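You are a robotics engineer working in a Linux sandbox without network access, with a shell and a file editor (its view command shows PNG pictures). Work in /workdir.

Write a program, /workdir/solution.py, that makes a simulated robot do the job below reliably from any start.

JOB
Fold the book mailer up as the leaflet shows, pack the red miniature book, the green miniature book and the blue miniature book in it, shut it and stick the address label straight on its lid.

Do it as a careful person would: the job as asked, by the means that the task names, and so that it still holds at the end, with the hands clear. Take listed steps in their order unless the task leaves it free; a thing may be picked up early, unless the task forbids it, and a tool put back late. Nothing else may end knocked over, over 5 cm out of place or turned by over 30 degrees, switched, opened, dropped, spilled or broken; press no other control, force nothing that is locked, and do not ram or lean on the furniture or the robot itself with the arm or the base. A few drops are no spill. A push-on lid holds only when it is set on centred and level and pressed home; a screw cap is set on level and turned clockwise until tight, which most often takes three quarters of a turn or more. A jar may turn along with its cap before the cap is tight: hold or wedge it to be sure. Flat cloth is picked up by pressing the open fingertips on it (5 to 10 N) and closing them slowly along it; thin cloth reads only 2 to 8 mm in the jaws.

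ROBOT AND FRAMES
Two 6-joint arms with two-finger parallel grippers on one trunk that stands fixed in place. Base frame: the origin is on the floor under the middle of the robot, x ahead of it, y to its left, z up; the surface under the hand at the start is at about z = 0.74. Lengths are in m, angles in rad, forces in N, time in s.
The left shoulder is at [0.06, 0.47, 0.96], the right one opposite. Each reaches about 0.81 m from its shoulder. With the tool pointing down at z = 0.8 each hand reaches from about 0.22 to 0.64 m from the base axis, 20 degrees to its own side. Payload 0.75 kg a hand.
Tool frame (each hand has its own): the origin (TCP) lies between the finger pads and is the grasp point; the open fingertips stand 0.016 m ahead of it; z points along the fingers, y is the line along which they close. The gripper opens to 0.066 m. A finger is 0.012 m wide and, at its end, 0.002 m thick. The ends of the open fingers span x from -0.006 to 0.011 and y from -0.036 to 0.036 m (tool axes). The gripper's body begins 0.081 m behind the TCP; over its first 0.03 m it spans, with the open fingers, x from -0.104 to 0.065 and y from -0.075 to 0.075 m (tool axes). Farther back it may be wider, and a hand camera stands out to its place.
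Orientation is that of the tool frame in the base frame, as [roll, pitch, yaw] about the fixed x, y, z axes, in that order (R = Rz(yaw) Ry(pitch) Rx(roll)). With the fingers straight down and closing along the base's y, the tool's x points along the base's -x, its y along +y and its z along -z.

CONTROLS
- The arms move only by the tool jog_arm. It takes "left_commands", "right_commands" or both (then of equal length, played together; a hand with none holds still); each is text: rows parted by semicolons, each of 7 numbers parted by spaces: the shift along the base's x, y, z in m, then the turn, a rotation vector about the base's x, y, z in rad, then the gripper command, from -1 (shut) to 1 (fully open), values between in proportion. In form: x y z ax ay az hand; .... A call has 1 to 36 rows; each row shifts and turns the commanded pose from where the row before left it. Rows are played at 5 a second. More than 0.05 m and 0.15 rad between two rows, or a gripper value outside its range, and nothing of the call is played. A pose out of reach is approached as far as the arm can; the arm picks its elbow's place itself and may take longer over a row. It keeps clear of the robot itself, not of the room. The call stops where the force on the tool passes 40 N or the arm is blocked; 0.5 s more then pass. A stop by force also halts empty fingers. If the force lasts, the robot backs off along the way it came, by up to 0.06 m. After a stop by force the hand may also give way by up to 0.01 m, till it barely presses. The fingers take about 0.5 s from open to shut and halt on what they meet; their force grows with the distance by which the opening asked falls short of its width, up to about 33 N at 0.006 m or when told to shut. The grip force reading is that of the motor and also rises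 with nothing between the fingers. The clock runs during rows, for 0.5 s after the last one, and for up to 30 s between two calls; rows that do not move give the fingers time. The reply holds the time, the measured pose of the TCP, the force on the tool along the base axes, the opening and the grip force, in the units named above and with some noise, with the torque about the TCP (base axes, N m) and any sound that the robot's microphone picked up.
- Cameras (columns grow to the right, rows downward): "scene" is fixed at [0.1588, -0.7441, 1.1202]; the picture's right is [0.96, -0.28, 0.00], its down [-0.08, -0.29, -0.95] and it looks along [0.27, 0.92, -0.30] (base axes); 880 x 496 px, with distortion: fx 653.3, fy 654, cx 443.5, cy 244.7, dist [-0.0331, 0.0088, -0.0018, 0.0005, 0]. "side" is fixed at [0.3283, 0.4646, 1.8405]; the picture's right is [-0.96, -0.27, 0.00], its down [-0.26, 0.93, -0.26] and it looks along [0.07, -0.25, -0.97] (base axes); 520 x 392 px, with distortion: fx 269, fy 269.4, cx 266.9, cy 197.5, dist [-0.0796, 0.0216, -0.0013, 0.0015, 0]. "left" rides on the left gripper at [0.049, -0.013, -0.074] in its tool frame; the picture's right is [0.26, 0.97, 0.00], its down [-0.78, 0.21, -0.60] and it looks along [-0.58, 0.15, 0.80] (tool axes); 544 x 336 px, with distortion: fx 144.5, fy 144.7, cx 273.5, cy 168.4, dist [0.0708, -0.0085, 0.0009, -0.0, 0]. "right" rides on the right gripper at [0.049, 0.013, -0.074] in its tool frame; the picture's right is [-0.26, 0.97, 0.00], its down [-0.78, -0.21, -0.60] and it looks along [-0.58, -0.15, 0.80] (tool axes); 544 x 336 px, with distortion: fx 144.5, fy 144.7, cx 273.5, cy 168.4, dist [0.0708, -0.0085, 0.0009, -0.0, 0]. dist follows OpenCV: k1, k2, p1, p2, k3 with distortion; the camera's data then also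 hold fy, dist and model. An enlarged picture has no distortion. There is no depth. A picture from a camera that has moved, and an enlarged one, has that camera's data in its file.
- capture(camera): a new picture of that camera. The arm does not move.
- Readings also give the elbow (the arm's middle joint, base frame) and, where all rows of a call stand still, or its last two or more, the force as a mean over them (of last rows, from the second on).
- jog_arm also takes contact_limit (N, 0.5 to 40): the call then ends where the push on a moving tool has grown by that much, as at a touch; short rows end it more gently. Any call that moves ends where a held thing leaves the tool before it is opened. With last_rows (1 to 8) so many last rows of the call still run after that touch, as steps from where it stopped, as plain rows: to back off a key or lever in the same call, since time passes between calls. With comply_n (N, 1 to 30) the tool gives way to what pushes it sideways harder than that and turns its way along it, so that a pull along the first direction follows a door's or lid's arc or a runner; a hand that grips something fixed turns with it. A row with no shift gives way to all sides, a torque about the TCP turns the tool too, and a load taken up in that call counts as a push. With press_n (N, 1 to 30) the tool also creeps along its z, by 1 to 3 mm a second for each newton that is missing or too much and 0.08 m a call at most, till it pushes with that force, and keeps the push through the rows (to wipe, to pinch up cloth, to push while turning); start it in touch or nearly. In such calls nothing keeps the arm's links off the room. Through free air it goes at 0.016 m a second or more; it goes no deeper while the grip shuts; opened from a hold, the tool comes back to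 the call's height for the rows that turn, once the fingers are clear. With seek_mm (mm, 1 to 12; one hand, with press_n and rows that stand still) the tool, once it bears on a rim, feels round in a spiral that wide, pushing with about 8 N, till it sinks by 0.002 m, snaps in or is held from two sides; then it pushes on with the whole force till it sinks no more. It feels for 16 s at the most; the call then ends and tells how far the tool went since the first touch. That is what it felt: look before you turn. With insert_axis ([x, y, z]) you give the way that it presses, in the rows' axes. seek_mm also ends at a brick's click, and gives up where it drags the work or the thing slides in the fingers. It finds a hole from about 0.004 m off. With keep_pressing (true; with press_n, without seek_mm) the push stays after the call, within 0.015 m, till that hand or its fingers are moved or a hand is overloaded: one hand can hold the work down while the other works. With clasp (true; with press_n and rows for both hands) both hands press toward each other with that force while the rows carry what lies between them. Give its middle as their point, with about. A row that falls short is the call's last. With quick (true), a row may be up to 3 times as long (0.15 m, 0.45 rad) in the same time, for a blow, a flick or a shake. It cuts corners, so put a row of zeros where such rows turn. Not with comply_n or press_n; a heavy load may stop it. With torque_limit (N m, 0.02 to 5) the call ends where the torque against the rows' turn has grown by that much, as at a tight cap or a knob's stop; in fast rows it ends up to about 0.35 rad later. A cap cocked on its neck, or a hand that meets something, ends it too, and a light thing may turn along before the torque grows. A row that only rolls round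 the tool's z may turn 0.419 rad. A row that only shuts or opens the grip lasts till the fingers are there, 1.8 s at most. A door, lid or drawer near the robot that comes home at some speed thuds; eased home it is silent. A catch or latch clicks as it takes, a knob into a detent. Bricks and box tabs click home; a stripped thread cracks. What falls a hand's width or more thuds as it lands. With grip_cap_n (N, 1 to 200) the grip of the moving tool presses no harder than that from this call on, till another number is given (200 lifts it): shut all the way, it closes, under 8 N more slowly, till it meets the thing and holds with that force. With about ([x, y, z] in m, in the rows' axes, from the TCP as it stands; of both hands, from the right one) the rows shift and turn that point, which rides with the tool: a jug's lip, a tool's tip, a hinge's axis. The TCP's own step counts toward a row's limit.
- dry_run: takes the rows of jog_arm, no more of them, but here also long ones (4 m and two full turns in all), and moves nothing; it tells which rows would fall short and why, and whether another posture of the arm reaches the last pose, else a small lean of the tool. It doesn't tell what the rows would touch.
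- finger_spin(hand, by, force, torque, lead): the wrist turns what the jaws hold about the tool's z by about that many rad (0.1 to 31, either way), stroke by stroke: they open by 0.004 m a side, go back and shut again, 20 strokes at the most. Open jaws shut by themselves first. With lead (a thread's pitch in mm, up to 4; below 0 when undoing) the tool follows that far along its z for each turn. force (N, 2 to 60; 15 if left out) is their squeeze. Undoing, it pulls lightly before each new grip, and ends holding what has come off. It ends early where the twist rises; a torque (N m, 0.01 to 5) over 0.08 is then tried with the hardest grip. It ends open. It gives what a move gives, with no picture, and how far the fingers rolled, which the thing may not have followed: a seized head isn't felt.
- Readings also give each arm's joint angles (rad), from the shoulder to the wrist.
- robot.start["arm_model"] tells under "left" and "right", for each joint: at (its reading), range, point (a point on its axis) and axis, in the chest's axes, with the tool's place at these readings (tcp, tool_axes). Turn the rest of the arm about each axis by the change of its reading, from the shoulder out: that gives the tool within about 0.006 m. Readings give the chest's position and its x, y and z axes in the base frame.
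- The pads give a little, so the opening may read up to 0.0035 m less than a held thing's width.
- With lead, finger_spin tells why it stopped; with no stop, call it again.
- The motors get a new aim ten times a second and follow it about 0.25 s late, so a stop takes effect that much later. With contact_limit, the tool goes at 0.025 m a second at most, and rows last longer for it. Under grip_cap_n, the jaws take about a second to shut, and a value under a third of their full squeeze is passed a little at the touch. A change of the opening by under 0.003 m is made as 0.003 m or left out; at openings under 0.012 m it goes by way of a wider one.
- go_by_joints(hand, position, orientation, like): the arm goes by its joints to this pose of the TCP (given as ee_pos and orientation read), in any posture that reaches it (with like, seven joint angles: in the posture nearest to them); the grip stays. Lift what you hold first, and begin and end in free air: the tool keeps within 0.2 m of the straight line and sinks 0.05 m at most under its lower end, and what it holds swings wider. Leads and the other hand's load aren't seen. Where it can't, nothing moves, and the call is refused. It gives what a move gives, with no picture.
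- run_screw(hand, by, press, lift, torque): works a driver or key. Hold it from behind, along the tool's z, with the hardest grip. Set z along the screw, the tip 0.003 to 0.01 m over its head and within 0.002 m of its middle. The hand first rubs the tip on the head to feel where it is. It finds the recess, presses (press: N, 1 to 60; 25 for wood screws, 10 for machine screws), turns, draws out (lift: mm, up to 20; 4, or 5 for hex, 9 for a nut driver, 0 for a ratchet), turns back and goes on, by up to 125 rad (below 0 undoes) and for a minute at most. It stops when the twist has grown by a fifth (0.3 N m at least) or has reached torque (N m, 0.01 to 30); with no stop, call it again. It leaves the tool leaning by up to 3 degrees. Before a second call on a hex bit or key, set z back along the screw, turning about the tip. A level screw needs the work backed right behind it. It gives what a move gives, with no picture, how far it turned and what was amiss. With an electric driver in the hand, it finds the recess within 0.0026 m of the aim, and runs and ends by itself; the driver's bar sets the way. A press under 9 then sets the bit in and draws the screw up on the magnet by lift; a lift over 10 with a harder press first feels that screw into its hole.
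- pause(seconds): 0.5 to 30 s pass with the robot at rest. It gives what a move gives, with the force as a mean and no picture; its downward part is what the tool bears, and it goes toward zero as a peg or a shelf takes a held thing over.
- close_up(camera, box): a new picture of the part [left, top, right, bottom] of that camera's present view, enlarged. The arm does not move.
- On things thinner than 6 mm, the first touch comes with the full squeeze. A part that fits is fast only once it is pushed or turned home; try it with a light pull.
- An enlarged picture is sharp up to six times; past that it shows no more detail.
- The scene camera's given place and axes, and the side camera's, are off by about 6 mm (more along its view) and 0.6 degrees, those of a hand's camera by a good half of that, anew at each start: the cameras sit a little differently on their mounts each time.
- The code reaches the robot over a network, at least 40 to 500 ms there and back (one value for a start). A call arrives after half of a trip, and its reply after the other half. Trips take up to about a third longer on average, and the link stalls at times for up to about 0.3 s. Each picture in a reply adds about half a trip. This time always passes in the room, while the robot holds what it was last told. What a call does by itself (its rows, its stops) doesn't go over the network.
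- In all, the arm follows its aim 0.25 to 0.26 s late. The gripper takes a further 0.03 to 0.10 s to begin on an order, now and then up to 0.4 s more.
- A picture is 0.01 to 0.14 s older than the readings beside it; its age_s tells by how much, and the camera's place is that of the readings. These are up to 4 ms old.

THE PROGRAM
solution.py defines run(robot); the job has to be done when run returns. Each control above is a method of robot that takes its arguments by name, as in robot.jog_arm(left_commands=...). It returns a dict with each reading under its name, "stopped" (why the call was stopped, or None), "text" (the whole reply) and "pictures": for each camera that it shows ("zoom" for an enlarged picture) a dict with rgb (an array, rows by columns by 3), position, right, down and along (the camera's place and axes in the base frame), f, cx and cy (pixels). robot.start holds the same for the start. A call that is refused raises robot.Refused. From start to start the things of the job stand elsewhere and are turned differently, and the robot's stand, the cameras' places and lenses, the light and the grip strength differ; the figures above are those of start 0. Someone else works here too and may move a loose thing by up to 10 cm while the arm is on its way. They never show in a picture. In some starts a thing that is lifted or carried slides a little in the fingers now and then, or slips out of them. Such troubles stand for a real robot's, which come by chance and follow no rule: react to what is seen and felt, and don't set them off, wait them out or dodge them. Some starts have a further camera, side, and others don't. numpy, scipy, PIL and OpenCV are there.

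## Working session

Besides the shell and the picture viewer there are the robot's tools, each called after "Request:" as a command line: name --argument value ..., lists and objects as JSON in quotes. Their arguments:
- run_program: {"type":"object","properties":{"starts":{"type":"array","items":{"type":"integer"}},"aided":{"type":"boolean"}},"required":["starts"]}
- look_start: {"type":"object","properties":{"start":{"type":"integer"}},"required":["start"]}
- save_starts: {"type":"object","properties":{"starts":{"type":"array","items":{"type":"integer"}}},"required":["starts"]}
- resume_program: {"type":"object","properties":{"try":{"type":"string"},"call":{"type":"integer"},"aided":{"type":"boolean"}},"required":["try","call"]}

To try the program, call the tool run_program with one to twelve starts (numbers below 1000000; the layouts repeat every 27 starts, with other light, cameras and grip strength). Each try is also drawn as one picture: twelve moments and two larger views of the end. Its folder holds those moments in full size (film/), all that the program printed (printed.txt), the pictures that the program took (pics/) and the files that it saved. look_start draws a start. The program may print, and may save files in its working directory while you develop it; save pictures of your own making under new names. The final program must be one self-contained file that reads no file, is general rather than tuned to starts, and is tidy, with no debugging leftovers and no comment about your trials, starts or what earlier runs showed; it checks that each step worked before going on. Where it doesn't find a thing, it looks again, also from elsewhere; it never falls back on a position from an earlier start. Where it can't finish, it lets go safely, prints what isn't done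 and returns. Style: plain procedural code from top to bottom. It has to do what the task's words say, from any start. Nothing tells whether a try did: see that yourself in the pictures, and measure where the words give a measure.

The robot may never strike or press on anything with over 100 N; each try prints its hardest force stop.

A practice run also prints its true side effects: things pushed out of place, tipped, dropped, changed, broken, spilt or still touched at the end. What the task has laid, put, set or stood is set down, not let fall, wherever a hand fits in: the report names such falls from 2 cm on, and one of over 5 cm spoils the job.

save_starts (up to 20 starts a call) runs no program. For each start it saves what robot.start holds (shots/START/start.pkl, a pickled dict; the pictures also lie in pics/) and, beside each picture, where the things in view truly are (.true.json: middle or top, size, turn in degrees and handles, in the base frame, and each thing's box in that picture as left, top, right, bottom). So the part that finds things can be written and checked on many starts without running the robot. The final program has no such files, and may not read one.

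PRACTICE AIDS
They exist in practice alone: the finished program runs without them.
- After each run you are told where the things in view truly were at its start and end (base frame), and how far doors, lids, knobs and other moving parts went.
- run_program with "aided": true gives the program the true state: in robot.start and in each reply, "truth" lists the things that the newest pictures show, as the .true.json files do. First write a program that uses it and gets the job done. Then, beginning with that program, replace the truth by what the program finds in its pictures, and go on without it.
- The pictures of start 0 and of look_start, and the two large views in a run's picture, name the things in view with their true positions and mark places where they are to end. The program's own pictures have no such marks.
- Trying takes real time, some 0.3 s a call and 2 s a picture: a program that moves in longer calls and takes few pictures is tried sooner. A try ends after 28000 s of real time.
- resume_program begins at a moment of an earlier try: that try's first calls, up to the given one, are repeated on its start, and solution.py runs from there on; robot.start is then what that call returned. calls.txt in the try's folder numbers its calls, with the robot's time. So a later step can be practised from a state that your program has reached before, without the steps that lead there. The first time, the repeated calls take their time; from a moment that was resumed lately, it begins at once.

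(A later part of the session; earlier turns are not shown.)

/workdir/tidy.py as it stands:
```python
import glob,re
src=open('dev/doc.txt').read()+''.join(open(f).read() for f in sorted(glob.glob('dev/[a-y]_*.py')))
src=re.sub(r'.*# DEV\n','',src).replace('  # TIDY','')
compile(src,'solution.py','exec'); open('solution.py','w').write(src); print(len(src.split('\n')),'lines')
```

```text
truly, at the end (base frame, m): book mailer middle [0.387, 0.089, 0.741], turned -90.0 degrees; miniature book middle [0.389, 0.028, 0.751], turned 91.0 degrees; miniature book middle [0.388, 0.138, 0.751], turned 93.0 degrees; miniature book middle [0.387, 0.084, 0.751], turned 93.0 degrees; address label middle [0.383, 0.082, 0.804], turned -90.0 degrees; book mailer right wall top middle [0.386, -0.011, 0.804], turned to 94.0 degrees (shut 90.0, open 0.0); book mailer left wall top middle [0.387, 0.189, 0.805], turned to 87.1 degrees (shut 90.0, open 0.0); book mailer right outer wall middle [0.386, -0.015, 0.773], turned to 89.6 degrees (shut 90.0, open 0.0); book mailer right lid wing middle [0.387, -0.003, 0.779], turned to 89.1 degrees (shut 90.0, open 0.0); book mailer right front ear middle [0.357, -0.011, 0.772], turned to 89.5 degrees (shut 90.0, open 0.0); book mailer left outer wall middle [0.387, 0.192, 0.773], turned to 89.6 degrees (shut 90.0, open 0.0); book mailer right inner wall middle [0.386, -0.007, 0.773], turned to 85.3 degrees (shut 90.0, open 0.0); book mailer left lid wing middle [0.389, 0.181, 0.779], turned to 89.1 degrees (shut 90.0, open 0.0); book mailer left front ear middle [0.358, 0.189, 0.772], turned to 89.4 degrees (shut 90.0, open 0.0); book mailer left inner wall middle [0.387, 0.185, 0.774], turned to 92.3 degrees (shut 90.0, open 0.0); book mailer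 right back ear middle [0.414, -0.011, 0.771], turned to 89.7 degrees (shut 90.0, open 0.0)
truly, parts that move: book mailer back wall turns from 90 (shut) to 0 (open) degrees: -0 at the start, -0 to 91.7 on the way, 91.2 at the end; book mailer right outer wall turns from 90 (shut) to 0 (open) degrees: -0 at the start, -0 to 90.5 on the way, 89.6 at the end; book mailer right back ear turns from 90 (shut) to 0 (open) degrees: 0 at the start, -59.1 to 172 on the way, 89.7 at the end; book mailer front wall turns from 90 (shut) to 0 (open) degrees: 0 at the start, 0 to 160.5 on the way, 89.2 at the end; book mailer right wall top turns from 90 (shut) to 0 (open) degrees: -0 at the start, -0.5 to 98.9 on the way, 94 at the end; book mailer right front ear turns from 90 (shut) to 0 (open) degrees: -0 at the start, -76 to 172 on the way, 89.5 at the end; book mailer lid turns from 90 (shut) to 0 (open) degrees: -0 at the start, -13.2 to 91.5 on the way, 91.5 at the end; book mailer right inner wall turns from 90 (shut) to 0 (open) degrees: -0 at the start, -0 to 108.5 on the way, 85.3 at the end
DONE

start 80: the program ran to its end; ended at 1264 s after 630 calls; force stops 0; side effects: none; picture: runs/109_start80/film.png
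truly, at the start (base frame, m): book mailer middle [0.292, 0.034, 0.741], turned -121.0 degrees; miniature book middle [0.391, 0.351, 0.76], turned -32.0 degrees; book mailer inside top [0.296, 0.032, 0.743], turned -121.0 degrees; miniature book middle [0.442, 0.446, 0.76], turned -29.0 degrees; miniature book middle [0.494, 0.541, 0.76], turned -26.0 degrees; address label middle [0.349, -0.331, 0.815], turned -111.0 degrees; book mailer back wall middle [0.364, -0.008, 0.741], turned to -0.0 degrees (shut 90.0, open 0.0); book mailer right outer wall middle [0.223, -0.081, 0.741], turned to -0.0 degrees (shut 90.0, open 0.0); book mailer right back ear middle [0.3, -0.113, 0.741], turned to 0.0 degrees (shut 90.0, open 0.0); book mailer front wall middle [0.221, 0.077, 0.741], turned to 0.0 degrees (shut 90.0, open 0.0); book mailer right front ear middle [0.16, -0.029, 0.741], turned to -0.0 degrees (shut 90.0, open 0.0); book mailer right wall top middle [0.205, -0.111, 0.741], turned to -0.0 degrees (shut 90.0, open 0.0); book mailer lid middle [0.434, -0.05, 0.741], turned to -0.0 degrees (shut 90.0, open 0.0); book mailer right lid wing middle [0.375, -0.149, 0.741], turned to 0.0 degrees (shut 90.0, open 0.0); book mailer right inner wall middle [0.188, -0.141, 0.741], turned to -0.0 degrees (shut 90.0, open 0.0); book mailer left back ear middle [0.425, 0.098, 0.741], turned to 0.0 degrees (shut 90.0, open 0.0)
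truly, at the end (base frame, m): book mailer middle [0.415, 0.069, 0.741], turned -88.0 degrees; miniature book middle [0.42, 0.012, 0.751], turned 93.0 degrees; book mailer inside top [0.419, 0.069, 0.743], turned -88.0 degrees; miniature book middle [0.416, 0.125, 0.751], turned 89.0 degrees; miniature book middle [0.415, 0.067, 0.751], turned -87.0 degrees; address label middle [0.412, 0.062, 0.804], turned -88.0 degrees; book mailer left wall top middle [0.411, 0.169, 0.804], turned to 94.5 degrees (shut 90.0, open 0.0); book mailer right wall top middle [0.418, -0.031, 0.804], turned to 94.7 degrees (shut 90.0, open 0.0); book mailer left outer wall middle [0.411, 0.173, 0.773], turned to 89.6 degrees (shut 90.0, open 0.0); book mailer left lid wing middle [0.413, 0.162, 0.779], turned to 89.0 degrees (shut 90.0, open 0.0); book mailer left inner wall middle [0.411, 0.165, 0.773], turned to 84.9 degrees (shut 90.0, open 0.0); book mailer right outer wall middle [0.418, -0.034, 0.773], turned to 89.6 degrees (shut 90.0, open 0.0); book mailer right lid wing middle [0.42, -0.023, 0.779], turned to 89.0 degrees (shut 90.0, open 0.0); book mailer right front ear middle [0.389, -0.032, 0.772], turned to 89.5 degrees (shut 90.0, open 0.0); book mailer left back ear middle [0.44, 0.17, 0.771], turned to 89.5 degrees (shut 90.0, open 0.0); book mailer right inner wall middle [0.418, -0.027, 0.773], turned to 84.6 degrees (shut 90.0, open 0.0)
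truly, parts that move: book mailer back wall turns from 90 (shut) to 0 (open) degrees: -0 at the start, -0 to 91.2 on the way, 91.2 at the end; book mailer right outer wall turns from 90 (shut) to 0 (open) degrees: -0 at the start, -0 to 90.5 on the way, 89.6 at the end; book mailer right back ear turns from 90 (shut) to 0 (open) degrees: 0 at the start, -50.4 to 172 on the way, 89.5 at the end; book mailer front wall turns from 90 (shut) to 0 (open) degrees: 0 at the start, 0 to 160.8 on the way, 89.2 at the end; book mailer right front ear turns from 90 (shut) to 0 (open) degrees: -0 at the start, -76.9 to 172 on the way, 89.5 at the end; book mailer right wall top turns from 90 (shut) to 0 (open) degrees: -0 at the start, -0 to 98.9 on the way, 94.7 at the end; book mailer lid turns from 90 (shut) to 0 (open) degrees: -0 at the start, -11.7 to 91.5 on the way, 91.5 at the end; book mailer right lid wing turns from 90 (shut) to 0 (open) degrees: 0 at the start, -39.1 to 172 on the way, 89 at the end
DONE

start 81: the program ran to its end; ended at 1186 s after 655 calls; force stops 0; side effects: none; picture: runs/109_start81/film.png
truly, at the start (base frame, m): book mailer middle [0.327, 0.038, 0.741], turned -117.0 degrees; miniature book middle [0.472, 0.386, 0.76], turned 3.0 degrees; book mailer inside top [0.33, 0.036, 0.743], turned -117.0 degrees; miniature book middle [0.462, 0.494, 0.76], turned 6.0 degrees; miniature book middle [0.452, 0.601, 0.76], turned 9.0 degrees; address label middle [0.397, -0.266, 0.815], turned -104.0 degrees; book mailer front wall middle [0.253, 0.075, 0.741], turned to 0.0 degrees (shut 90.0, open 0.0); book mailer right front ear middle [0.199, -0.035, 0.741], turned to -0.0 degrees (shut 90.0, open 0.0); book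 mailer right outer wall middle [0.266, -0.083, 0.741], turned to -0.0 degrees (shut 90.0, open 0.0); book mailer back wall middle [0.401, 0.001, 0.741], turned to -0.0 degrees (shut 90.0, open 0.0); book mailer left front ear middle [0.309, 0.184, 0.741], turned to -0.0 degrees (shut 90.0, open 0.0); book mailer right wall top middle [0.25, -0.114, 0.741], turned to -0.0 degrees (shut 90.0, open 0.0); book mailer right back ear middle [0.344, -0.108, 0.741], turned to 0.0 degrees (shut 90.0, open 0.0); book mailer left outer wall middle [0.387, 0.159, 0.741], turned to -0.0 degrees (shut 90.0, open 0.0); book mailer right inner wall middle [0.235, -0.144, 0.741], turned to -0.0 degrees (shut 90.0, open 0.0); book mailer left back ear middle [0.454, 0.111, 0.741], turned to 0.0 degrees (shut 90.0, open 0.0)
truly, at the end (base frame, m): book mailer middle [0.354, 0.088, 0.741], turned -94.0 degrees; miniature book middle [0.354, 0.029, 0.751], turned -92.0 degrees; miniature book middle [0.36, 0.138, 0.751], turned -90.0 degrees; miniature book middle [0.356, 0.083, 0.751], turned -91.0 degrees; address label middle [0.351, 0.083, 0.804], turned -95.0 degrees; book mailer right wall top middle [0.347, -0.012, 0.804], turned to 92.0 degrees (shut 90.0, open 0.0); book mailer left wall top middle [0.361, 0.188, 0.804], turned to 93.7 degrees (shut 90.0, open 0.0); book mailer right outer wall middle [0.346, -0.015, 0.773], turned to 89.6 degrees (shut 90.0, open 0.0); book mailer right lid wing middle [0.349, -0.004, 0.779], turned to 89.1 degrees (shut 90.0, open 0.0); book mailer right front ear middle [0.317, -0.01, 0.772], turned to 89.4 degrees (shut 90.0, open 0.0); book mailer right inner wall middle [0.347, -0.008, 0.774], turned to 87.4 degrees (shut 90.0, open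 0.0); book mailer left outer wall middle [0.361, 0.191, 0.773], turned to 89.6 degrees (shut 90.0, open 0.0); book mailer left lid wing middle [0.362, 0.18, 0.779], turned to 89.0 degrees (shut 90.0, open 0.0); book mailer left front ear middle [0.332, 0.19, 0.772], turned to 89.5 degrees (shut 90.0, open 0.0); book mailer left inner wall middle [0.361, 0.184, 0.773], turned to 85.6 degrees (shut 90.0, open 0.0); book mailer right back ear middle [0.375, -0.014, 0.771], turned to 89.5 degrees (shut 90.0, open 0.0)
truly, parts that move: book mailer front wall turns from 90 (shut) to 0 (open) degrees: 0 at the start, 0 to 160.3 on the way, 89.2 at the end; book mailer right front ear turns from 90 (shut) to 0 (open) degrees: -0 at the start, -75.2 to 172 on the way, 89.4 at the end; book mailer right outer wall turns from 90 (shut) to 0 (open) degrees: -0 at the start, -0 to 90.4 on the way, 89.6 at the end; book mailer back wall turns from 90 (shut) to 0 (open) degrees: -0 at the start, -0 to 91.2 on the way, 91.2 at the end; book mailer left front ear turns from 90 (shut) to 0 (open) degrees: -0 at the start, -75.2 to 172 on the way, 89.5 at the end; book mailer right wall top turns from 90 (shut) to 0 (open) degrees: -0 at the start, -0.4 to 99.1 on the way, 92 at the end; book mailer right back ear turns from 90 (shut) to 0 (open) degrees: 0 at the start, -47.6 to 172 on the way, 89.5 at the end; book mailer left outer wall turns from 90 (shut) to 0 (open) degrees: -0 at the start, -0 to 90.7 on the way, 89.6 at the end
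DONE

start 82: the program ran to its end; ended at 1186 s after 626 calls; force stops 0; side effects: none; picture: runs/109_start82/film.png
truly, at the start (base frame, m): book mailer middle [0.299, 0.062, 0.741], turned -113.0 degrees; miniature book middle [0.384, 0.587, 0.76], turned -166.0 degrees; book mailer inside top [0.302, 0.06, 0.743], turned -113.0 degrees; miniature book middle [0.415, 0.484, 0.76], turned -163.0 degrees; miniature book middle [0.446, 0.38, 0.76], turned -160.0 degrees; address label middle [0.335, -0.321, 0.815], turned -54.0 degrees; book mailer back wall middle [0.375, 0.03, 0.741], turned to -0.0 degrees (shut 90.0, open 0.0); book mailer front wall middle [0.222, 0.094, 0.741], turned to 0.0 degrees (shut 90.0, open 0.0); book mailer right outer wall middle [0.246, -0.063, 0.741], turned to -0.0 degrees (shut 90.0, open 0.0); book mailer right back ear middle [0.326, -0.083, 0.741], turned to 0.0 degrees (shut 90.0, open 0.0); book mailer right front ear middle [0.176, -0.019, 0.741], turned to -0.0 degrees (shut 90.0, open 0.0); book mailer right wall top middle [0.233, -0.095, 0.741], turned to -0.0 degrees (shut 90.0, open 0.0); book mailer lid middle [0.45, -0.002, 0.741], turned to -0.0 degrees (shut 90.0, open 0.0); book mailer right inner wall middle [0.219, -0.126, 0.741], turned to -0.0 degrees (shut 90.0, open 0.0); book mailer left outer wall middle [0.351, 0.186, 0.741], turned to -0.0 degrees (shut 90.0, open 0.0); book mailer left back ear middle [0.421, 0.143, 0.741], turned to 0.0 degrees (shut 90.0, open 0.0)
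truly, at the end (base frame, m): book mailer middle [0.367, 0.093, 0.741], turned -91.0 degrees; miniature book middle [0.369, 0.034, 0.751], turned 89.0 degrees; book mailer inside top [0.371, 0.093, 0.743], turned -91.0 degrees; miniature book middle [0.373, 0.145, 0.751], turned 86.0 degrees; miniature book middle [0.365, 0.091, 0.751], turned 86.0 degrees; address label middle [0.364, 0.087, 0.804], turned -91.0 degrees; book mailer right wall top middle [0.366, -0.007, 0.804], turned to 94.7 degrees (shut 90.0, open 0.0); book mailer left wall top middle [0.368, 0.194, 0.804], turned to 94.6 degrees (shut 90.0, open 0.0); book mailer right outer wall middle [0.366, -0.01, 0.773], turned to 89.6 degrees (shut 90.0, open 0.0); book mailer right lid wing middle [0.368, 0.001, 0.779], turned to 89.3 degrees (shut 90.0, open 0.0); book mailer right front ear middle [0.337, -0.006, 0.772], turned to 89.5 degrees (shut 90.0, open 0.0); book mailer right inner wall middle [0.366, -0.003, 0.773], turned to 84.6 degrees (shut 90.0, open 0.0); book mailer left outer wall middle [0.368, 0.197, 0.773], turned to 89.6 degrees (shut 90.0, open 0.0); book mailer left lid wing middle [0.37, 0.186, 0.779], turned to 89.7 degrees (shut 90.0, open 0.0); book mailer left front ear middle [0.339, 0.194, 0.772], turned to 89.5 degrees (shut 90.0, open 0.0); book mailer left inner wall middle [0.368, 0.19, 0.773], turned to 84.7 degrees (shut 90.0, open 0.0)
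truly, parts that move: book mailer back wall turns from 90 (shut) to 0 (open) degrees: -0 at the start, -0 to 92.3 on the way, 91.2 at the end; book mailer front wall turns from 90 (shut) to 0 (open) degrees: 0 at the start, 0 to 160.6 on the way, 89.2 at the end; book mailer right outer wall turns from 90 (shut) to 0 (open) degrees: -0 at the start, -0 to 90.5 on the way, 89.6 at the end; book mailer right back ear turns from 90 (shut) to 0 (open) degrees: 0 at the start, -60.2 to 172 on the way, 89.5 at the end; book mailer right front ear turns from 90 (shut) to 0 (open) degrees: -0 at the start, -76.4 to 172 on the way, 89.5 at the end; book mailer right wall top turns from 90 (shut) to 0 (open) degrees: -0 at the start, -0.5 to 98.9 on the way, 94.7 at the end; book mailer lid turns from 90 (shut) to 0 (open) degrees: -0 at the start, -13.6 to 91.5 on the way, 91.5 at the end; book mailer right inner wall turns from 90 (shut) to 0 (open) degrees: -0 at the start, -0 to 111.7 on the way, 84.6 at the end
DONE

start 83: the program ran to its end; ended at 1124 s after 653 calls; force stops 0; side effects: none; picture: runs/109_start83/film.png
truly, at the start (base frame, m): book mailer middle [0.378, 0.107, 0.741], turned -117.0 degrees; miniature book middle [0.508, 0.493, 0.76], turned -131.0 degrees; book mailer inside top [0.382, 0.105, 0.743], turned -117.0 degrees; miniature book middle [0.594, 0.427, 0.76], turned -128.0 degrees; miniature book middle [0.68, 0.361, 0.76], turned -125.0 degrees; address label middle [0.358, -0.295, 0.815], turned -88.0 degrees; book mailer right outer wall middle [0.316, -0.013, 0.741], turned to -0.0 degrees (shut 90.0, open 0.0); book mailer right wall top middle [0.3, -0.044, 0.741], turned to -0.0 degrees (shut 90.0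, open 0.0); book mailer right front ear middle [0.25, 0.035, 0.741], turned to -0.0 degrees (shut 90.0, open 0.0); book mailer right inner wall middle [0.285, -0.074, 0.741], turned to -0.0 degrees (shut 90.0, open 0.0); book mailer right back ear middle [0.395, -0.039, 0.741], turned to 0.0 degrees (shut 90.0, open 0.0); book mailer front wall middle [0.305, 0.145, 0.741], turned to 0.0 degrees (shut 90.0, open 0.0); book mailer left inner wall middle [0.472, 0.288, 0.741], turned to -0.0 degrees (shut 90.0, open 0.0); book mailer back wall middle [0.452, 0.069, 0.741], turned to -0.0 degrees (shut 90.0, open 0.0); book mailer left wall top middle [0.456, 0.258, 0.741], turned to -0.0 degrees (shut 90.0, open 0.0); book mailer left front ear middle [0.362, 0.253, 0.741], turned to -0.0 degrees (shut 90.0, open 0.0)
truly, at the end (base frame, m): book mailer middle [0.372, 0.095, 0.741], turned -93.0 degrees; miniature book middle [0.372, 0.037, 0.751], turned 88.0 degrees; book mailer inside top [0.376, 0.095, 0.743], turned -93.0 degrees; miniature book middle [0.378, 0.154, 0.751], turned -96.0 degrees; miniature book middle [0.369, 0.094, 0.751], turned -93.0 degrees; address label middle [0.371, 0.086, 0.804], turned -92.0 degrees; book mailer right wall top middle [0.367, -0.005, 0.804], turned to 94.7 degrees (shut 90.0, open 0.0); book mailer left wall top middle [0.377, 0.195, 0.805], turned to 89.6 degrees (shut 90.0, open 0.0); book mailer right outer wall middle [0.367, -0.008, 0.773], turned to 89.6 degrees (shut 90.0, open 0.0); book mailer right front ear middle [0.338, -0.004, 0.772], turned to 89.5 degrees (shut 90.0, open 0.0); book mailer right lid wing middle [0.369, 0.003, 0.779], turned to 89.0 degrees (shut 90.0, open 0.0); book mailer right inner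 wall middle [0.367, -0.001, 0.773], turned to 84.6 degrees (shut 90.0, open 0.0); book mailer left outer wall middle [0.377, 0.198, 0.773], turned to 89.6 degrees (shut 90.0, open 0.0); book mailer left lid wing middle [0.378, 0.187, 0.779], turned to 89.1 degrees (shut 90.0, open 0.0); book mailer left front ear middle [0.348, 0.196, 0.772], turned to 89.4 degrees (shut 90.0, open 0.0); book mailer left inner wall middle [0.377, 0.191, 0.774], turned to 89.7 degrees (shut 90.0, open 0.0)
truly, parts that move: book mailer right outer wall turns from 90 (shut) to 0 (open) degrees: -0 at the start, -0.6 to 90.5 on the way, 89.6 at the end; book mailer right wall top turns from 90 (shut) to 0 (open) degrees: -0 at the start, -0.4 to 98.9 on the way, 94.7 at the end; book mailer right front ear turns from 90 (shut) to 0 (open) degrees: -0 at the start, -76.6 to 172 on the way, 89.5 at the end; book mailer right inner wall turns from 90 (shut) to 0 (open) degrees: -0 at the start, -0.1 to 110.5 on the way, 84.6 at the end; book mailer right back ear turns from 90 (shut) to 0 (open) degrees: 0 at the start, -51.7 to 172 on the way, 89.6 at the end; book mailer front wall turns from 90 (shut) to 0 (open) degrees: 0 at the start, 0 to 160.7 on the way, 89.2 at the end; book mailer left inner wall turns from 90 (shut) to 0 (open) degrees: -0 at the start, -0.3 to 109.9 on the way, 89.7 at the end; book mailer back wall turns from 90 (shut) to 0 (open) degrees: -0 at the start, -0 to 150.1 on the way, 91.2 at the end
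DONE

start 84: the program ran to its end; ended at 1137 s after 653 calls; force stops 0; side effects: none; picture: runs/109_start84/film.png
truly, at the start (base frame, m): book mailer middle [0.316, 0.017, 0.741], turned -103.0 degrees; miniature book middle [0.381, 0.541, 0.76], turned -170.0 degrees; book mailer inside top [0.32, 0.016, 0.743], turned -103.0 degrees; miniature book middle [0.406, 0.436, 0.76], turned -167.0 degrees; miniature book middle [0.43, 0.331, 0.76], turned -164.0 degrees; address label middle [0.35, -0.328, 0.815], turned -105.0 degrees; book mailer back wall middle [0.398, -0.001, 0.741], turned to -0.0 degrees (shut 90.0, open 0.0); book mailer right back ear middle [0.369, -0.12, 0.741], turned to 0.0 degrees (shut 90.0, open 0.0); book mailer right outer wall middle [0.287, -0.114, 0.741], turned to -0.0 degrees (shut 90.0, open 0.0); book mailer lid middle [0.477, -0.018, 0.741], turned to -0.0 degrees (shut 90.0, open 0.0); book mailer right wall top middle [0.279, -0.148, 0.741], turned to -0.0 degrees (shut 90.0, open 0.0); book mailer front wall middle [0.236, 0.035, 0.741], turned to 0.0 degrees (shut 90.0, open 0.0); book mailer right lid wing middle [0.452, -0.131, 0.741], turned to 0.0 degrees (shut 90.0, open 0.0); book mailer right front ear middle [0.21, -0.084, 0.741], turned to -0.0 degrees (shut 90.0, open 0.0); book mailer right inner wall middle [0.272, -0.182, 0.741], turned to -0.0 degrees (shut 90.0, open 0.0); book mailer left back ear middle [0.423, 0.119, 0.741], turned to 0.0 degrees (shut 90.0, open 0.0)
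truly, at the end (base frame, m): book mailer middle [0.353, 0.102, 0.741], turned -92.0 degrees; miniature book middle [0.354, 0.043, 0.751], turned 87.0 degrees; book mailer inside top [0.357, 0.101, 0.743], turned -92.0 degrees; miniature book middle [0.356, 0.158, 0.751], turned 88.0 degrees; miniature book middle [0.354, 0.103, 0.751], turned -92.0 degrees; address label middle [0.349, 0.096, 0.804], turned -93.0 degrees; book mailer right wall top middle [0.349, 0.002, 0.804], turned to 94.7 degrees (shut 90.0, open 0.0); book mailer left wall top middle [0.357, 0.202, 0.804], turned to 93.1 degrees (shut 90.0, open 0.0); book mailer right outer wall middle [0.349, -0.002, 0.773], turned to 89.6 degrees (shut 90.0, open 0.0); book mailer right lid wing middle [0.351, 0.009, 0.779], turned to 89.0 degrees (shut 90.0, open 0.0); book mailer right front ear middle [0.32, 0.003, 0.772], turned to 89.4 degrees (shut 90.0, open 0.0); book mailer left outer wall middle [0.357, 0.205, 0.773], turned to 89.6 degrees (shut 90.0, open 0.0); book mailer left lid wing middle [0.358, 0.194, 0.779], turned to 89.0 degrees (shut 90.0, open 0.0); book mailer right inner wall middle [0.349, 0.005, 0.773], turned to 84.6 degrees (shut 90.0, open 0.0); book mailer left front ear middle [0.328, 0.203, 0.772], turned to 89.5 degrees (shut 90.0, open 0.0); book mailer left inner wall middle [0.357, 0.198, 0.773], turned to 86.2 degrees (shut 90.0, open 0.0)
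truly, parts that move: book mailer back wall turns from 90 (shut) to 0 (open) degrees: -0 at the start, -0 to 92.7 on the way, 91.2 at the end; book mailer right back ear turns from 90 (shut) to 0 (open) degrees: 0 at the start, -64 to 172 on the way, 89.5 at the end; book mailer right outer wall turns from 90 (shut) to 0 (open) degrees: -0 at the start, -0.6 to 90.5 on the way, 89.6 at the end; book mailer lid turns from 90 (shut) to 0 (open) degrees: -0 at the start, -15.5 to 91.5 on the way, 91.5 at the end; book mailer right wall top turns from 90 (shut) to 0 (open) degrees: -0 at the start, -0 to 99 on the way, 94.7 at the end; book mailer front wall turns from 90 (shut) to 0 (open) degrees: 0 at the start, 0 to 160.4 on the way, 89.2 at the end; book mailer right lid wing turns from 90 (shut) to 0 (open) degrees: 0 at the start, -48.3 to 172 on the way, 89 at the end; book mailer right front ear turns from 90 (shut) to 0 (open) degrees: -0 at the start, -75.7 to 172 on the way, 89.4 at the end
DONE

start 85: the program ran to its end; ended at 1124 s after 639 calls; force stops 0; side effects: none; picture: runs/109_start85/film.png
truly, at the start (base frame, m): book mailer middle [0.381, -0.025, 0.741], turned -89.0 degrees; miniature book middle [0.543, 0.475, 0.76], turned -153.0 degrees; book mailer inside top [0.385, -0.025, 0.743], turned -89.0 degrees; miniature book middle [0.597, 0.381, 0.76], turned -150.0 degrees; miniature book middle [0.651, 0.287, 0.76], turned -147.0 degrees; address label middle [0.384, -0.332, 0.815], turned -123.0 degrees; book board middle [0.597, 0.381, 0.746], turned -150.0 degrees; book mailer front wall middle [0.298, -0.027, 0.741], turned to 0.0 degrees (shut 90.0, open 0.0); book mailer left inner wall middle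 [0.377, 0.179, 0.741], turned to -0.0 degrees (shut 90.0, open 0.0); book mailer right front ear middle [0.302, -0.149, 0.741], turned to -0.0 degrees (shut 90.0, open 0.0); book mailer left wall top middle [0.378, 0.145, 0.741], turned to -0.0 degrees (shut 90.0, open 0.0); book mailer right outer wall middle [0.384, -0.16, 0.741], turned to -0.0 degrees (shut 90.0, open 0.0); book mailer right wall top middle [0.384, -0.195, 0.741], turned to -0.0 degrees (shut 90.0, open 0.0); book mailer left front ear middle [0.297, 0.096, 0.741], turned to -0.0 degrees (shut 90.0, open 0.0); book mailer left back ear middle [0.46, 0.099, 0.741], turned to 0.0 degrees (shut 90.0, open 0.0); book mailer left outer wall middle [0.379, 0.11, 0.741], turned to -0.0 degrees (shut 90.0, open 0.0)
truly, at the end (base frame, m): book mailer middle [0.381, 0.063, 0.741], turned -84.0 degrees; miniature book middle [0.385, 0.008, 0.751], turned 95.0 degrees; miniature book middle [0.379, 0.127, 0.751], turned -83.0 degrees; miniature book middle [0.385, 0.064, 0.751], turned -84.0 degrees; address label middle [0.377, 0.058, 0.804], turned -85.0 degrees; book mailer right wall top middle [0.392, -0.037, 0.804], turned to 94.7 degrees (shut 90.0, open 0.0); book mailer left wall top middle [0.37, 0.162, 0.805], turned to 83.1 degrees (shut 90.0, open 0.0); book mailer right outer wall middle [0.392, -0.04, 0.773], turned to 89.6 degrees (shut 90.0, open 0.0); book mailer right front ear middle [0.363, -0.04, 0.772], turned to 89.4 degrees (shut 90.0, open 0.0); book mailer right lid wing middle [0.392, -0.025, 0.779], turned to 97.8 degrees (shut 90.0, open 0.0); book mailer right inner wall middle [0.391, -0.033, 0.773], turned to 84.6 degrees (shut 90.0, open 0.0); book mailer left outer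 wall middle [0.369, 0.166, 0.773], turned to 89.6 degrees (shut 90.0, open 0.0); book mailer left lid wing middle [0.372, 0.155, 0.779], turned to 89.6 degrees (shut 90.0, open 0.0); book mailer left front ear middle [0.341, 0.159, 0.772], turned to 89.5 degrees (shut 90.0, open 0.0); book mailer left inner wall middle [0.37, 0.159, 0.775], turned to 96.2 degrees (shut 90.0, open 0.0); book mailer right back ear middle [0.42, -0.034, 0.771], turned to 89.5 degrees (shut 90.0, open 0.0)
truly, parts that move: book mailer front wall turns from 90 (shut) to 0 (open) degrees: 0 at the start, 0 to 160.8 on the way, 89.2 at the end; book mailer left inner wall turns from 90 (shut) to 0 (open) degrees: -0 at the start, -0 to 110.4 on the way, 96.2 at the end; book mailer right front ear turns from 90 (shut) to 0 (open) degrees: -0 at the start, -76.9 to 172 on the way, 89.4 at the end; book mailer left wall top turns from 90 (shut) to 0 (open) degrees: -0 at the start, -0.5 to 97.7 on the way, 83.1 at the end; book mailer right outer wall turns from 90 (shut) to 0 (open) degrees: -0 at the start, -0 to 90.5 on the way, 89.6 at the end; book mailer right wall top turns from 90 (shut) to 0 (open) degrees: -0 at the start, -0 to 98.9 on the way, 94.7 at the end; book mailer left front ear turns from 90 (shut) to 0 (open) degrees: -0 at the start, -76.9 to 172 on the way, 89.5 at the end; book mailer left back ear turns from 90 (shut) to 0 (open) degrees: 0 at the start, -50.3 to 172 on the way, 89.5 at the end
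DONE
```

```bash
cd /workdir && mkdir -p old/dev109 && cp dev/* old/dev109/ 2>/dev/null; for d in runs/109_start*; do echo "== $d"; grep -E "#[0-9]|trying to|STOP|lid pressed|label (seen|held)|backing" $d/out.txt | cut -c1-170; done
```

```text
== runs/109_start63
>> crease the back wall #2 [210, 321s] 447,59,-71 B68 F84 LBE-14 LFE-39 LW-18 L-5 RBE-14 RFE-40
>> fold the right front ear in #2 [387, 646s] 387,243,-87 B83 F90 LW-11 RBE99 RFE-7 RW-17
>> fold the right wing in #2 [633, 1031s] 346,92,-93 B89 F90 LW103 RW29
>> fold the right wing in #3 [655, 1071s] 338,85,-98 B90 F91 LW103 RW24
   lid pressed [ 25.  -20.9  62.7]
   label seen [ 7.5  0.1 -0. ]
   label held (np.float64(177.52161169875185), array([ 18.7, -36. ]))
   label seen [ 8.2 -1.9 -1. ]
   label seen [ 8.3 -2.3 -1.4]
== runs/109_start70
trying to pack the green book: the book is not in the hand
>> pack the green book #2 [388, 629s] 384,70,-88 B88 F88 LW-8 RW-14
   lid pressed [ 21.4 -20.3  63. ]
   label seen [7.  1.6 0.4]
   label held (np.float64(177.11078206692184), array([ 18.6, -36.8]))
   label seen [ 6.8 -0.6 -0.1]
   label seen [ 6.6 -0.7  0. ]
== runs/109_start74
trying to pack the blue book: the book is not in the hand
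>> pack the blue book #2 [431, 715s] 387,89,-90 B86 F88 LW-15 L6 RW-17
>> fold the left wing in #2 [512, 826s] 386,89,-89 B89 F91 LW70 RW-20
   lid pressed [ 23.6 -23.3  63.8]
   label seen [4.3 1.6 0.8]
   label held (np.float64(188.6650136428107), array([ 20.9, -36.4]))
   label seen [ 9.9 -0.5 -2.3]
   label seen [ 9.6 -0.2 -2.4]
== runs/109_start75
trying to raise the right wall: the mailer does not look as expected
   lid pressed [ 20.9 -20.8  63.6]
   label seen [ 6.5 -0.4  0.6]
   label held (np.float64(176.88443992278943), array([ 19.5, -35.4]))
   label seen [ 7.2 -1.9 -0.8]
   label seen [ 7.4 -2.1 -0.8]
== runs/109_start78
trying to raise the back wall: the wing does not lift
>> raise the back wall #2 [87, 110s] 343,2,-90 RW-24
trying to raise the front wall: the mailer does not look as expected
>> raise the front wall #2 [153, 211s] 417,-11,-86 B29 RW32
   lid pressed [ 25.1 -17.8  62.8]
   label seen [7.6 0.8 0.4]
   label held (np.float64(177.07063528369912), array([ 18.3, -35.5]))
   label seen [ 7.5 -0.2  0.7]
   label seen [ 7.4 -0.1  0.7]
== runs/109_start79
   lid pressed [ 24.6 -17.6  62.3]
   label seen [ 9.6  2.7 -1.4]
   label held (np.float64(187.9424529717337), array([ 17.9, -37.5]))
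   label seen [ 6.9 -1.7  0.2]
   label seen [ 6.8 -1.7 -0.1]
== runs/109_start80
   lid pressed [ 21.1 -22.   63. ]
   label seen [7.7 3.6 0.4]
   label held (np.float64(177.06920502016607), array([ 18. , -38.4]))
   label seen [ 6.6 -1.6 -0.4]
   label seen [ 6.1 -1.6 -0.4]
== runs/109_start81
>> fold the right wing in #2 [502, 896s] 360,91,-95 B91 F90 LW100 RW27
   lid pressed [ 22.2 -21.   62.8]
   label seen [5.5 3.2 0. ]
   label held (np.float64(177.48719613045034), array([ 19.9, -37.8]))
   label seen [ 5.5 -0.5 -0.1]
   label seen [ 5.5 -0.5 -0.1]
== runs/109_start82
   lid pressed [ 20.9 -17.9  63.7]
   label seen [7.7 0.5 0.4]
   label held (np.float64(177.07646818747725), array([ 19.3, -36.8]))
   label seen [ 6.4 -1.5  0. ]
   label seen [ 6.2 -1.6 -0.4]
== runs/109_start83
   lid pressed [ 22.9 -20.5  63.6]
   label seen [5.5 1.9 0.4]
   label held (np.float64(177.05359464234985), array([ 20.1, -37. ]))
   label seen [9.1 1.5 0.4]
   label seen [9.1 1.3 0.2]
== runs/109_start84
   lid pressed [ 22.2 -20.8  62.2]
   label seen [8.1 1.9 0.8]
   label held (np.float64(176.68822097764462), array([ 18.7, -36.6]))
   label seen [ 5.9 -1.4 -0.8]
   label seen [ 6.  -1.3 -0.5]
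== runs/109_start85
trying to raise the right wall: the mailer does not look as expected
   lid pressed [ 26.7 -21.8  63.2]
   label seen [6.5 1.6 0.8]
   label held (np.float64(179.7239605984761), array([ 19.2, -36.8]))
   label seen [ 4.4 -1.7 -1.6]
   label seen [ 4.9 -2.1 -0.5]
```

```bash
cd /workdir && cat dev/n_label.py
```

```text
# ---------------------------------------------------------------- the label

LABEL_VIEWS = [(0.32, -0.30, 5), (0.26, -0.24, 0), (0.38, -0.38, 10), (0.42, -0.22, 15)]
LABEL_CORNER = np.array([21.0, -35.5])
LABEL_AT = np.array([8.0, 0.0])
LABEL_DROOP = 3.3
LABEL_TWIST = 1.5
LID_TOP = TABLE + 65 * MM


def see_label(pic, middle, reach):
    """Look for the label on its feeder and note where they are; False if it is not seen."""
    place = find_rectangle([pic], 'white', LABEL, level(TABLE + FEEDER_HEIGHT), middle, reach)
    if place is not None:
        body = place + np.r_[about_z(place[2])[:2, 1] * 43 * MM, 0]
        S['things'].update(label=dict(place=place, size=np.r_[LABEL * MM, FEEDER_HEIGHT]),
                           feeder=dict(place=body, size=np.array([0.12, 0.118, FEEDER_HEIGHT])))
    return place is not None


def find_label():
    for x, y, lean in LABEL_VIEWS:
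        go({'right': (np.array([x, y, 1.0]), pointing(0, lean), OPEN)})
        if see_label(look('right'), (0.36, -0.33), 0.2):
            return
    raise Trouble('the label was not found')


def label_grip(place):
    """The fingertips' place on the label's free corner, the tool's axes, and its heading relative to the label."""
    corner = np.r_[place[:2], TABLE + FEEDER_HEIGHT] + about_z(place[2]) @ np.r_[LABEL_CORNER, 0] * MM
    ways = [(1.5 * abs(heading - 176) + abs(pitch - 12), heading, pitch) for heading in range(152, 197, 3) for pitch in range(6, 37, 3)]
    for _, heading, pitch in sorted(ways):
        R = pointing(np.degrees(place[2]) + heading, 90 - pitch, 90)
        if all(comfortable('right', corner - R @ TIP + shift, R) for shift in (0 * UP, -32 * MM * R[:, 2], 60 * MM * UP)):
            return corner, R, heading
    raise Trouble('the label is out of reach')


def take_label():
    """Peel the label off its feeder by the free corner; returns the tool's heading relative to it."""
    def at(back=0, up=0, gap=24):
        return corner - back * MM * R[:, 2] + up * MM * UP - R @ TIP, R, gap * MM, FREE

    if 'label' not in S['things']:
        find_label()
    place = S['things']['label']['place']
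    go({'right': (np.r_[place[:2] - [0.02, 0], TABLE + 0.16], pointing(0, 0), OPEN)})
    if not see_label(look('right'), place[:2], 0.13):
        find_label()
    corner, R, heading = label_grip(S['things']['label']['place'])
    print('   label grip', heading, R[2, 2].round(2))  # DEV
    go({'right': at(32)}, True)
    move('right', at(), speed=0.04)
    settle(['right'])
    S['held']['right'] = at(gap=0)
    move('right', at(gap=8), *[at(gap=0)] * 3, at(0, 30, 0), speed=0.03)
    move('right', at(0, 60, 0), speed=0.08)
    del S['things']['label']
    return heading


def with_label(grip, height, gap=0, out=0):
    """The pose that holds the label over its place, or so far aside; the grip is a heading and a point on the label."""
    axes = pointing(grip[0], 76, 90)
    return pose('right', (*LABEL_AT + grip[1] + (out - 3, 1), height), axes, gap, lower_finger(axes))


def on_label(u, v, height, force=0):
    return pose('left', (-u, v, height), pointing(150, 28, 60), push=(0, 0, -force))


def dab(u, v, height, gap, force=0):
    return pose('left', (-u, v, height), pointing(90, 14, 180), gap, push=(0, 0, -force))


def label_stances(hand):
    return [(hand, with_label((176, LABEL_CORNER), *x)) for x in [(125,), (84,), (84, 12, 45)]] + [('left', target) for target in (
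        on_label(-40, 30, 120), on_label(3, 32, 65), dab(10, 35, 90, 40), dab(10, -33, 64, 40), dab(-10, 0, 150, 66))]


def label_over_lid(surface):
    """Look down for the label on a surface over the lid: its u and v in mm and its turn in degrees, or None."""
    yaws = S['box'][2] + np.radians(np.arange(-40, 41, 4))
    place = find_rectangle([look('left')], 'white', LABEL, surface, S['box'][:2], 0.05, yaws)
    print('   label seen', None if place is None else np.r_[across_mailer(place), np.degrees(place[2] - S['box'][2])])  # DEV
    snap('left')  # DEV
    return None if place is None else (across_mailer(place), np.degrees(place[2] - S['box'][2]))


def true_grip(grip):
    """Look how the label really sits in the fingers; returns that grip."""
    p, R = true_pose('right', S['q']['right'])
    corner, ahead = p + R @ TIP, unit(R[:, 2] * [1, 1, 0])
    tilt = turn(cross(ahead, R[:, 2]))

    def hanging(xy):
        along = (xy - corner[:2]) @ box_frame()[1][:2, 1]
        return corner + np.concatenate([xy - corner[:2], -LABEL_DROOP * along[..., None] ** 2], -1) @ tilt.T

    seen = label_over_lid(hanging)
    if seen is None:
        raise Trouble('the label is not in the hand')
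    middle, skew = seen
    return grip[0] - skew + LABEL_TWIST, (across_mailer(corner) - middle) @ about_z(np.radians(skew))[:2, :2]


def lay_label():
    """Lay the label on the lid, and hold its far end down while the fingers let go of it."""
    grip = take_label(), LABEL_CORNER
    S['load']['right'] = np.array([[-40, 0, 35, 45]]) * MM
    go({'right': with_label(grip, 125)})
    S['load']['right'] = NO_LOAD
    go({'left': dab(-10, 0, 160, 66)})
    confirm()
    move('right', with_label(grip, 105))
    settle(['right'])
    grip = true_grip(grip)
    print('   label held', grip)  # DEV
    go({'left': on_label(-40, 30, 120)})
    move('right', with_label(grip, 105))
    settle(['right'])
    move('right', with_label(grip, 84), speed=0.02)
    move('left', on_label(3, 32, 80), on_label(3, 32, 66), speed=0.05)
    del S['held']['right']
    press('left', on_label(3, 32, 65, 8), speed=0.05)
    move('right', *[with_label(grip, 84, 12)] * 3, with_label(grip, 84, 12, 40), speed=0.02)
    unload('left', rise=40)


def label_on_lid():
    park('right')
    go({'left': dab(10, 0, 135, 66)})
    locate(untouched=True)
    return label_over_lid(level(LID_TOP))


def stick_label():
    """Lay the label on the lid, unless it lies there already, and press it on all over."""
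    bring(label_stances, ['right'])
    if 'label' in S['things'] or not label_on_lid():
        park('left')
        lay_label()
    seen = label_on_lid()
    if seen is None:
        raise Trouble('the label is not on the lid')
    middle, skew = seen
    spots = [middle + about_z(np.radians(skew))[:2, 1] * v for v in np.linspace(35, -33, 6)]
    for gap in (38, 0):
        move('left', dab(*spots[0], 85, gap), speed=0.1)
        press('left', *[dab(*spot, height, gap, force) for spot in spots
                        for height, force in [(72, 0), (64, 0), (64, 10), (64, 10), (64, 0), (72, 0)]], speed=0.06)
        unload('left')
    seen = label_on_lid()
    if seen is None:
        raise Trouble('the label has not stayed on the lid')
    if abs(seen[1]) > 6:
        print('the label is stuck on %.0f degrees askew' % abs(seen[1]))
    S['labelled'] = True
    park(*HANDS)
    locate('lid')
```

```bash
cd /workdir && python3 tidy.py && grep -n "DEV\|TIDY\|cheat\|truth\|pickle\|open(" solution.py; python3 -m pyflakes solution.py 2>&1 | head; grep -n "print(" solution.py; grep -n "#" solution.py | cut -c1-140; sed -n '/fold the right wing in/,/shut the lid/p' runs/109_start63/out.txt | cut -c1-200; sed -n '/fold the right wing in/,/shut the lid/p' runs/109_start81/out.txt | cut -c1-200
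```

```text
2527 lines
python3.13: No module named pyflakes
2391:        print('the label is stuck on %.0f degrees askew' % abs(seen[1]))
2458:            print('the %s hand, backing off: %s' % (hand, trouble))
2501:        print(name)
2505:            print('trying to %s: %s' % (name, trouble))
2521:        print('done: the mailer is folded, packed, shut and labelled')
2523:        print('giving up:', trouble)
2526:        print('not done:', not_done())
49:# ---------------------------------------------------------------- arms
308:# ---------------------------------------------------------------- the mailer's shape
409:# ---------------------------------------------------------------- ways through free air
566:# ---------------------------------------------------------------- poses on the mailer
567:# Steps are written for the right hand, in mm from the middle of the base, and mirrored for the left.
629:# ---------------------------------------------------------------- cameras
804:# ---------------------------------------------------------------- calibrating on the flat blank
924:# ---------------------------------------------------------------- finding the mailer, however it is folded
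1130:# ---------------------------------------------------------------- finding the books and the label
1188:# ---------------------------------------------------------------- keeping track of the mailer and making room for a step
1398:# ---------------------------------------------------------------- the front and back walls
1583:# ---------------------------------------------------------------- the ears and the side walls
1795:# ---------------------------------------------------------------- packing the books
2035:# ---------------------------------------------------------------- shutting the mailer
2238:# ---------------------------------------------------------------- the label
2397:# ---------------------------------------------------------------- the job
>> fold the right wing in [613, 994s] 354,95,-90 B89 F89 LW104
   plan wing_stances right 20 None
    ~ 616 fold_wing/steady_front/c m[-2,-3,0] n150 s0.67  | e[-1,-3,1] 
    ~ 624 fold_wing/pinch_flap/c m[1,2,0] n73 s0.75  | e[0,2,1] RW=-11(+9)
    ~ 633 fold_wing m[4,-7,-4] n354 s0.67 RW29 L3 | e[0,-2,0] RW=16(+12)
>> fold the right wing in #2 [633, 1031s] 346,92,-93 B89 F90 LW103 RW29
   plan wing_stances right 22 None
    ~ 639 fold_wing/steady_front/c m[-1,-1,0] n188 s0.66  | e[-1,-3,0] 
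    ~ 646 fold_wing/pinch_flap/c m[0,1,1] n44 s0.59  | e[-1,2,2] RW=16(+12)
    ~ 655 fold_wing m[8,-8,-6] n382 s0.73 RW24 L2 | e[0,-2,0] 
>> fold the right wing in #3 [655, 1071s] 338,85,-98 B90 F91 LW103 RW24
   plan wing_stances right 26 None
    ~ 661 fold_wing/steady_front/c m[-1,-1,1] n167 s0.72  | e[-1,-3,1] 
    ~ 669 fold_wing/pinch_flap/c m[0,1,1] n42 s0.63  | e[-1,1,1] 
    ~ 678 fold_wing m[1,-2,-1] n264 s0.63 RW106 L0 | e[0,-1,0] 
>> shut the lid [678, 1118s] 336,85,-98 B89 F89 LW103 RW106
>> fold the right wing in [481, 855s] 365,98,-91 B90 F89 LW100 RW-19
   plan wing_stances right 23 None
    ~ 485 fold_wing/steady_front/c m[-1,0,0] n103 s0.64  | e[0,-3,0] 
    ~ 493 fold_wing/pinch_flap/c m[1,0,1] n72 s0.88  | e[1,1,1] 
    ~ 502 fold_wing m[6,-5,-5] n281 s0.60 RW27 L1 | e[1,-1,0] 
>> fold the right wing in #2 [502, 896s] 360,91,-95 B91 F90 LW100 RW27
   plan wing_stances right 26 None
    ~ 508 fold_wing/steady_front/c m[0,-1,0] n171 s0.74  | e[1,-2,0] 
    ~ 516 fold_wing/pinch_flap/c m[1,0,1] n34 s0.42  | e[2,2,1] 
    ~ 525 fold_wing m[0,-4,-1] n198 s0.52 RW106 L1 | e[2,-2,0] 
>> shut the lid [525, 947s] 355,90,-95 B88 F89 LW100 RW106
```

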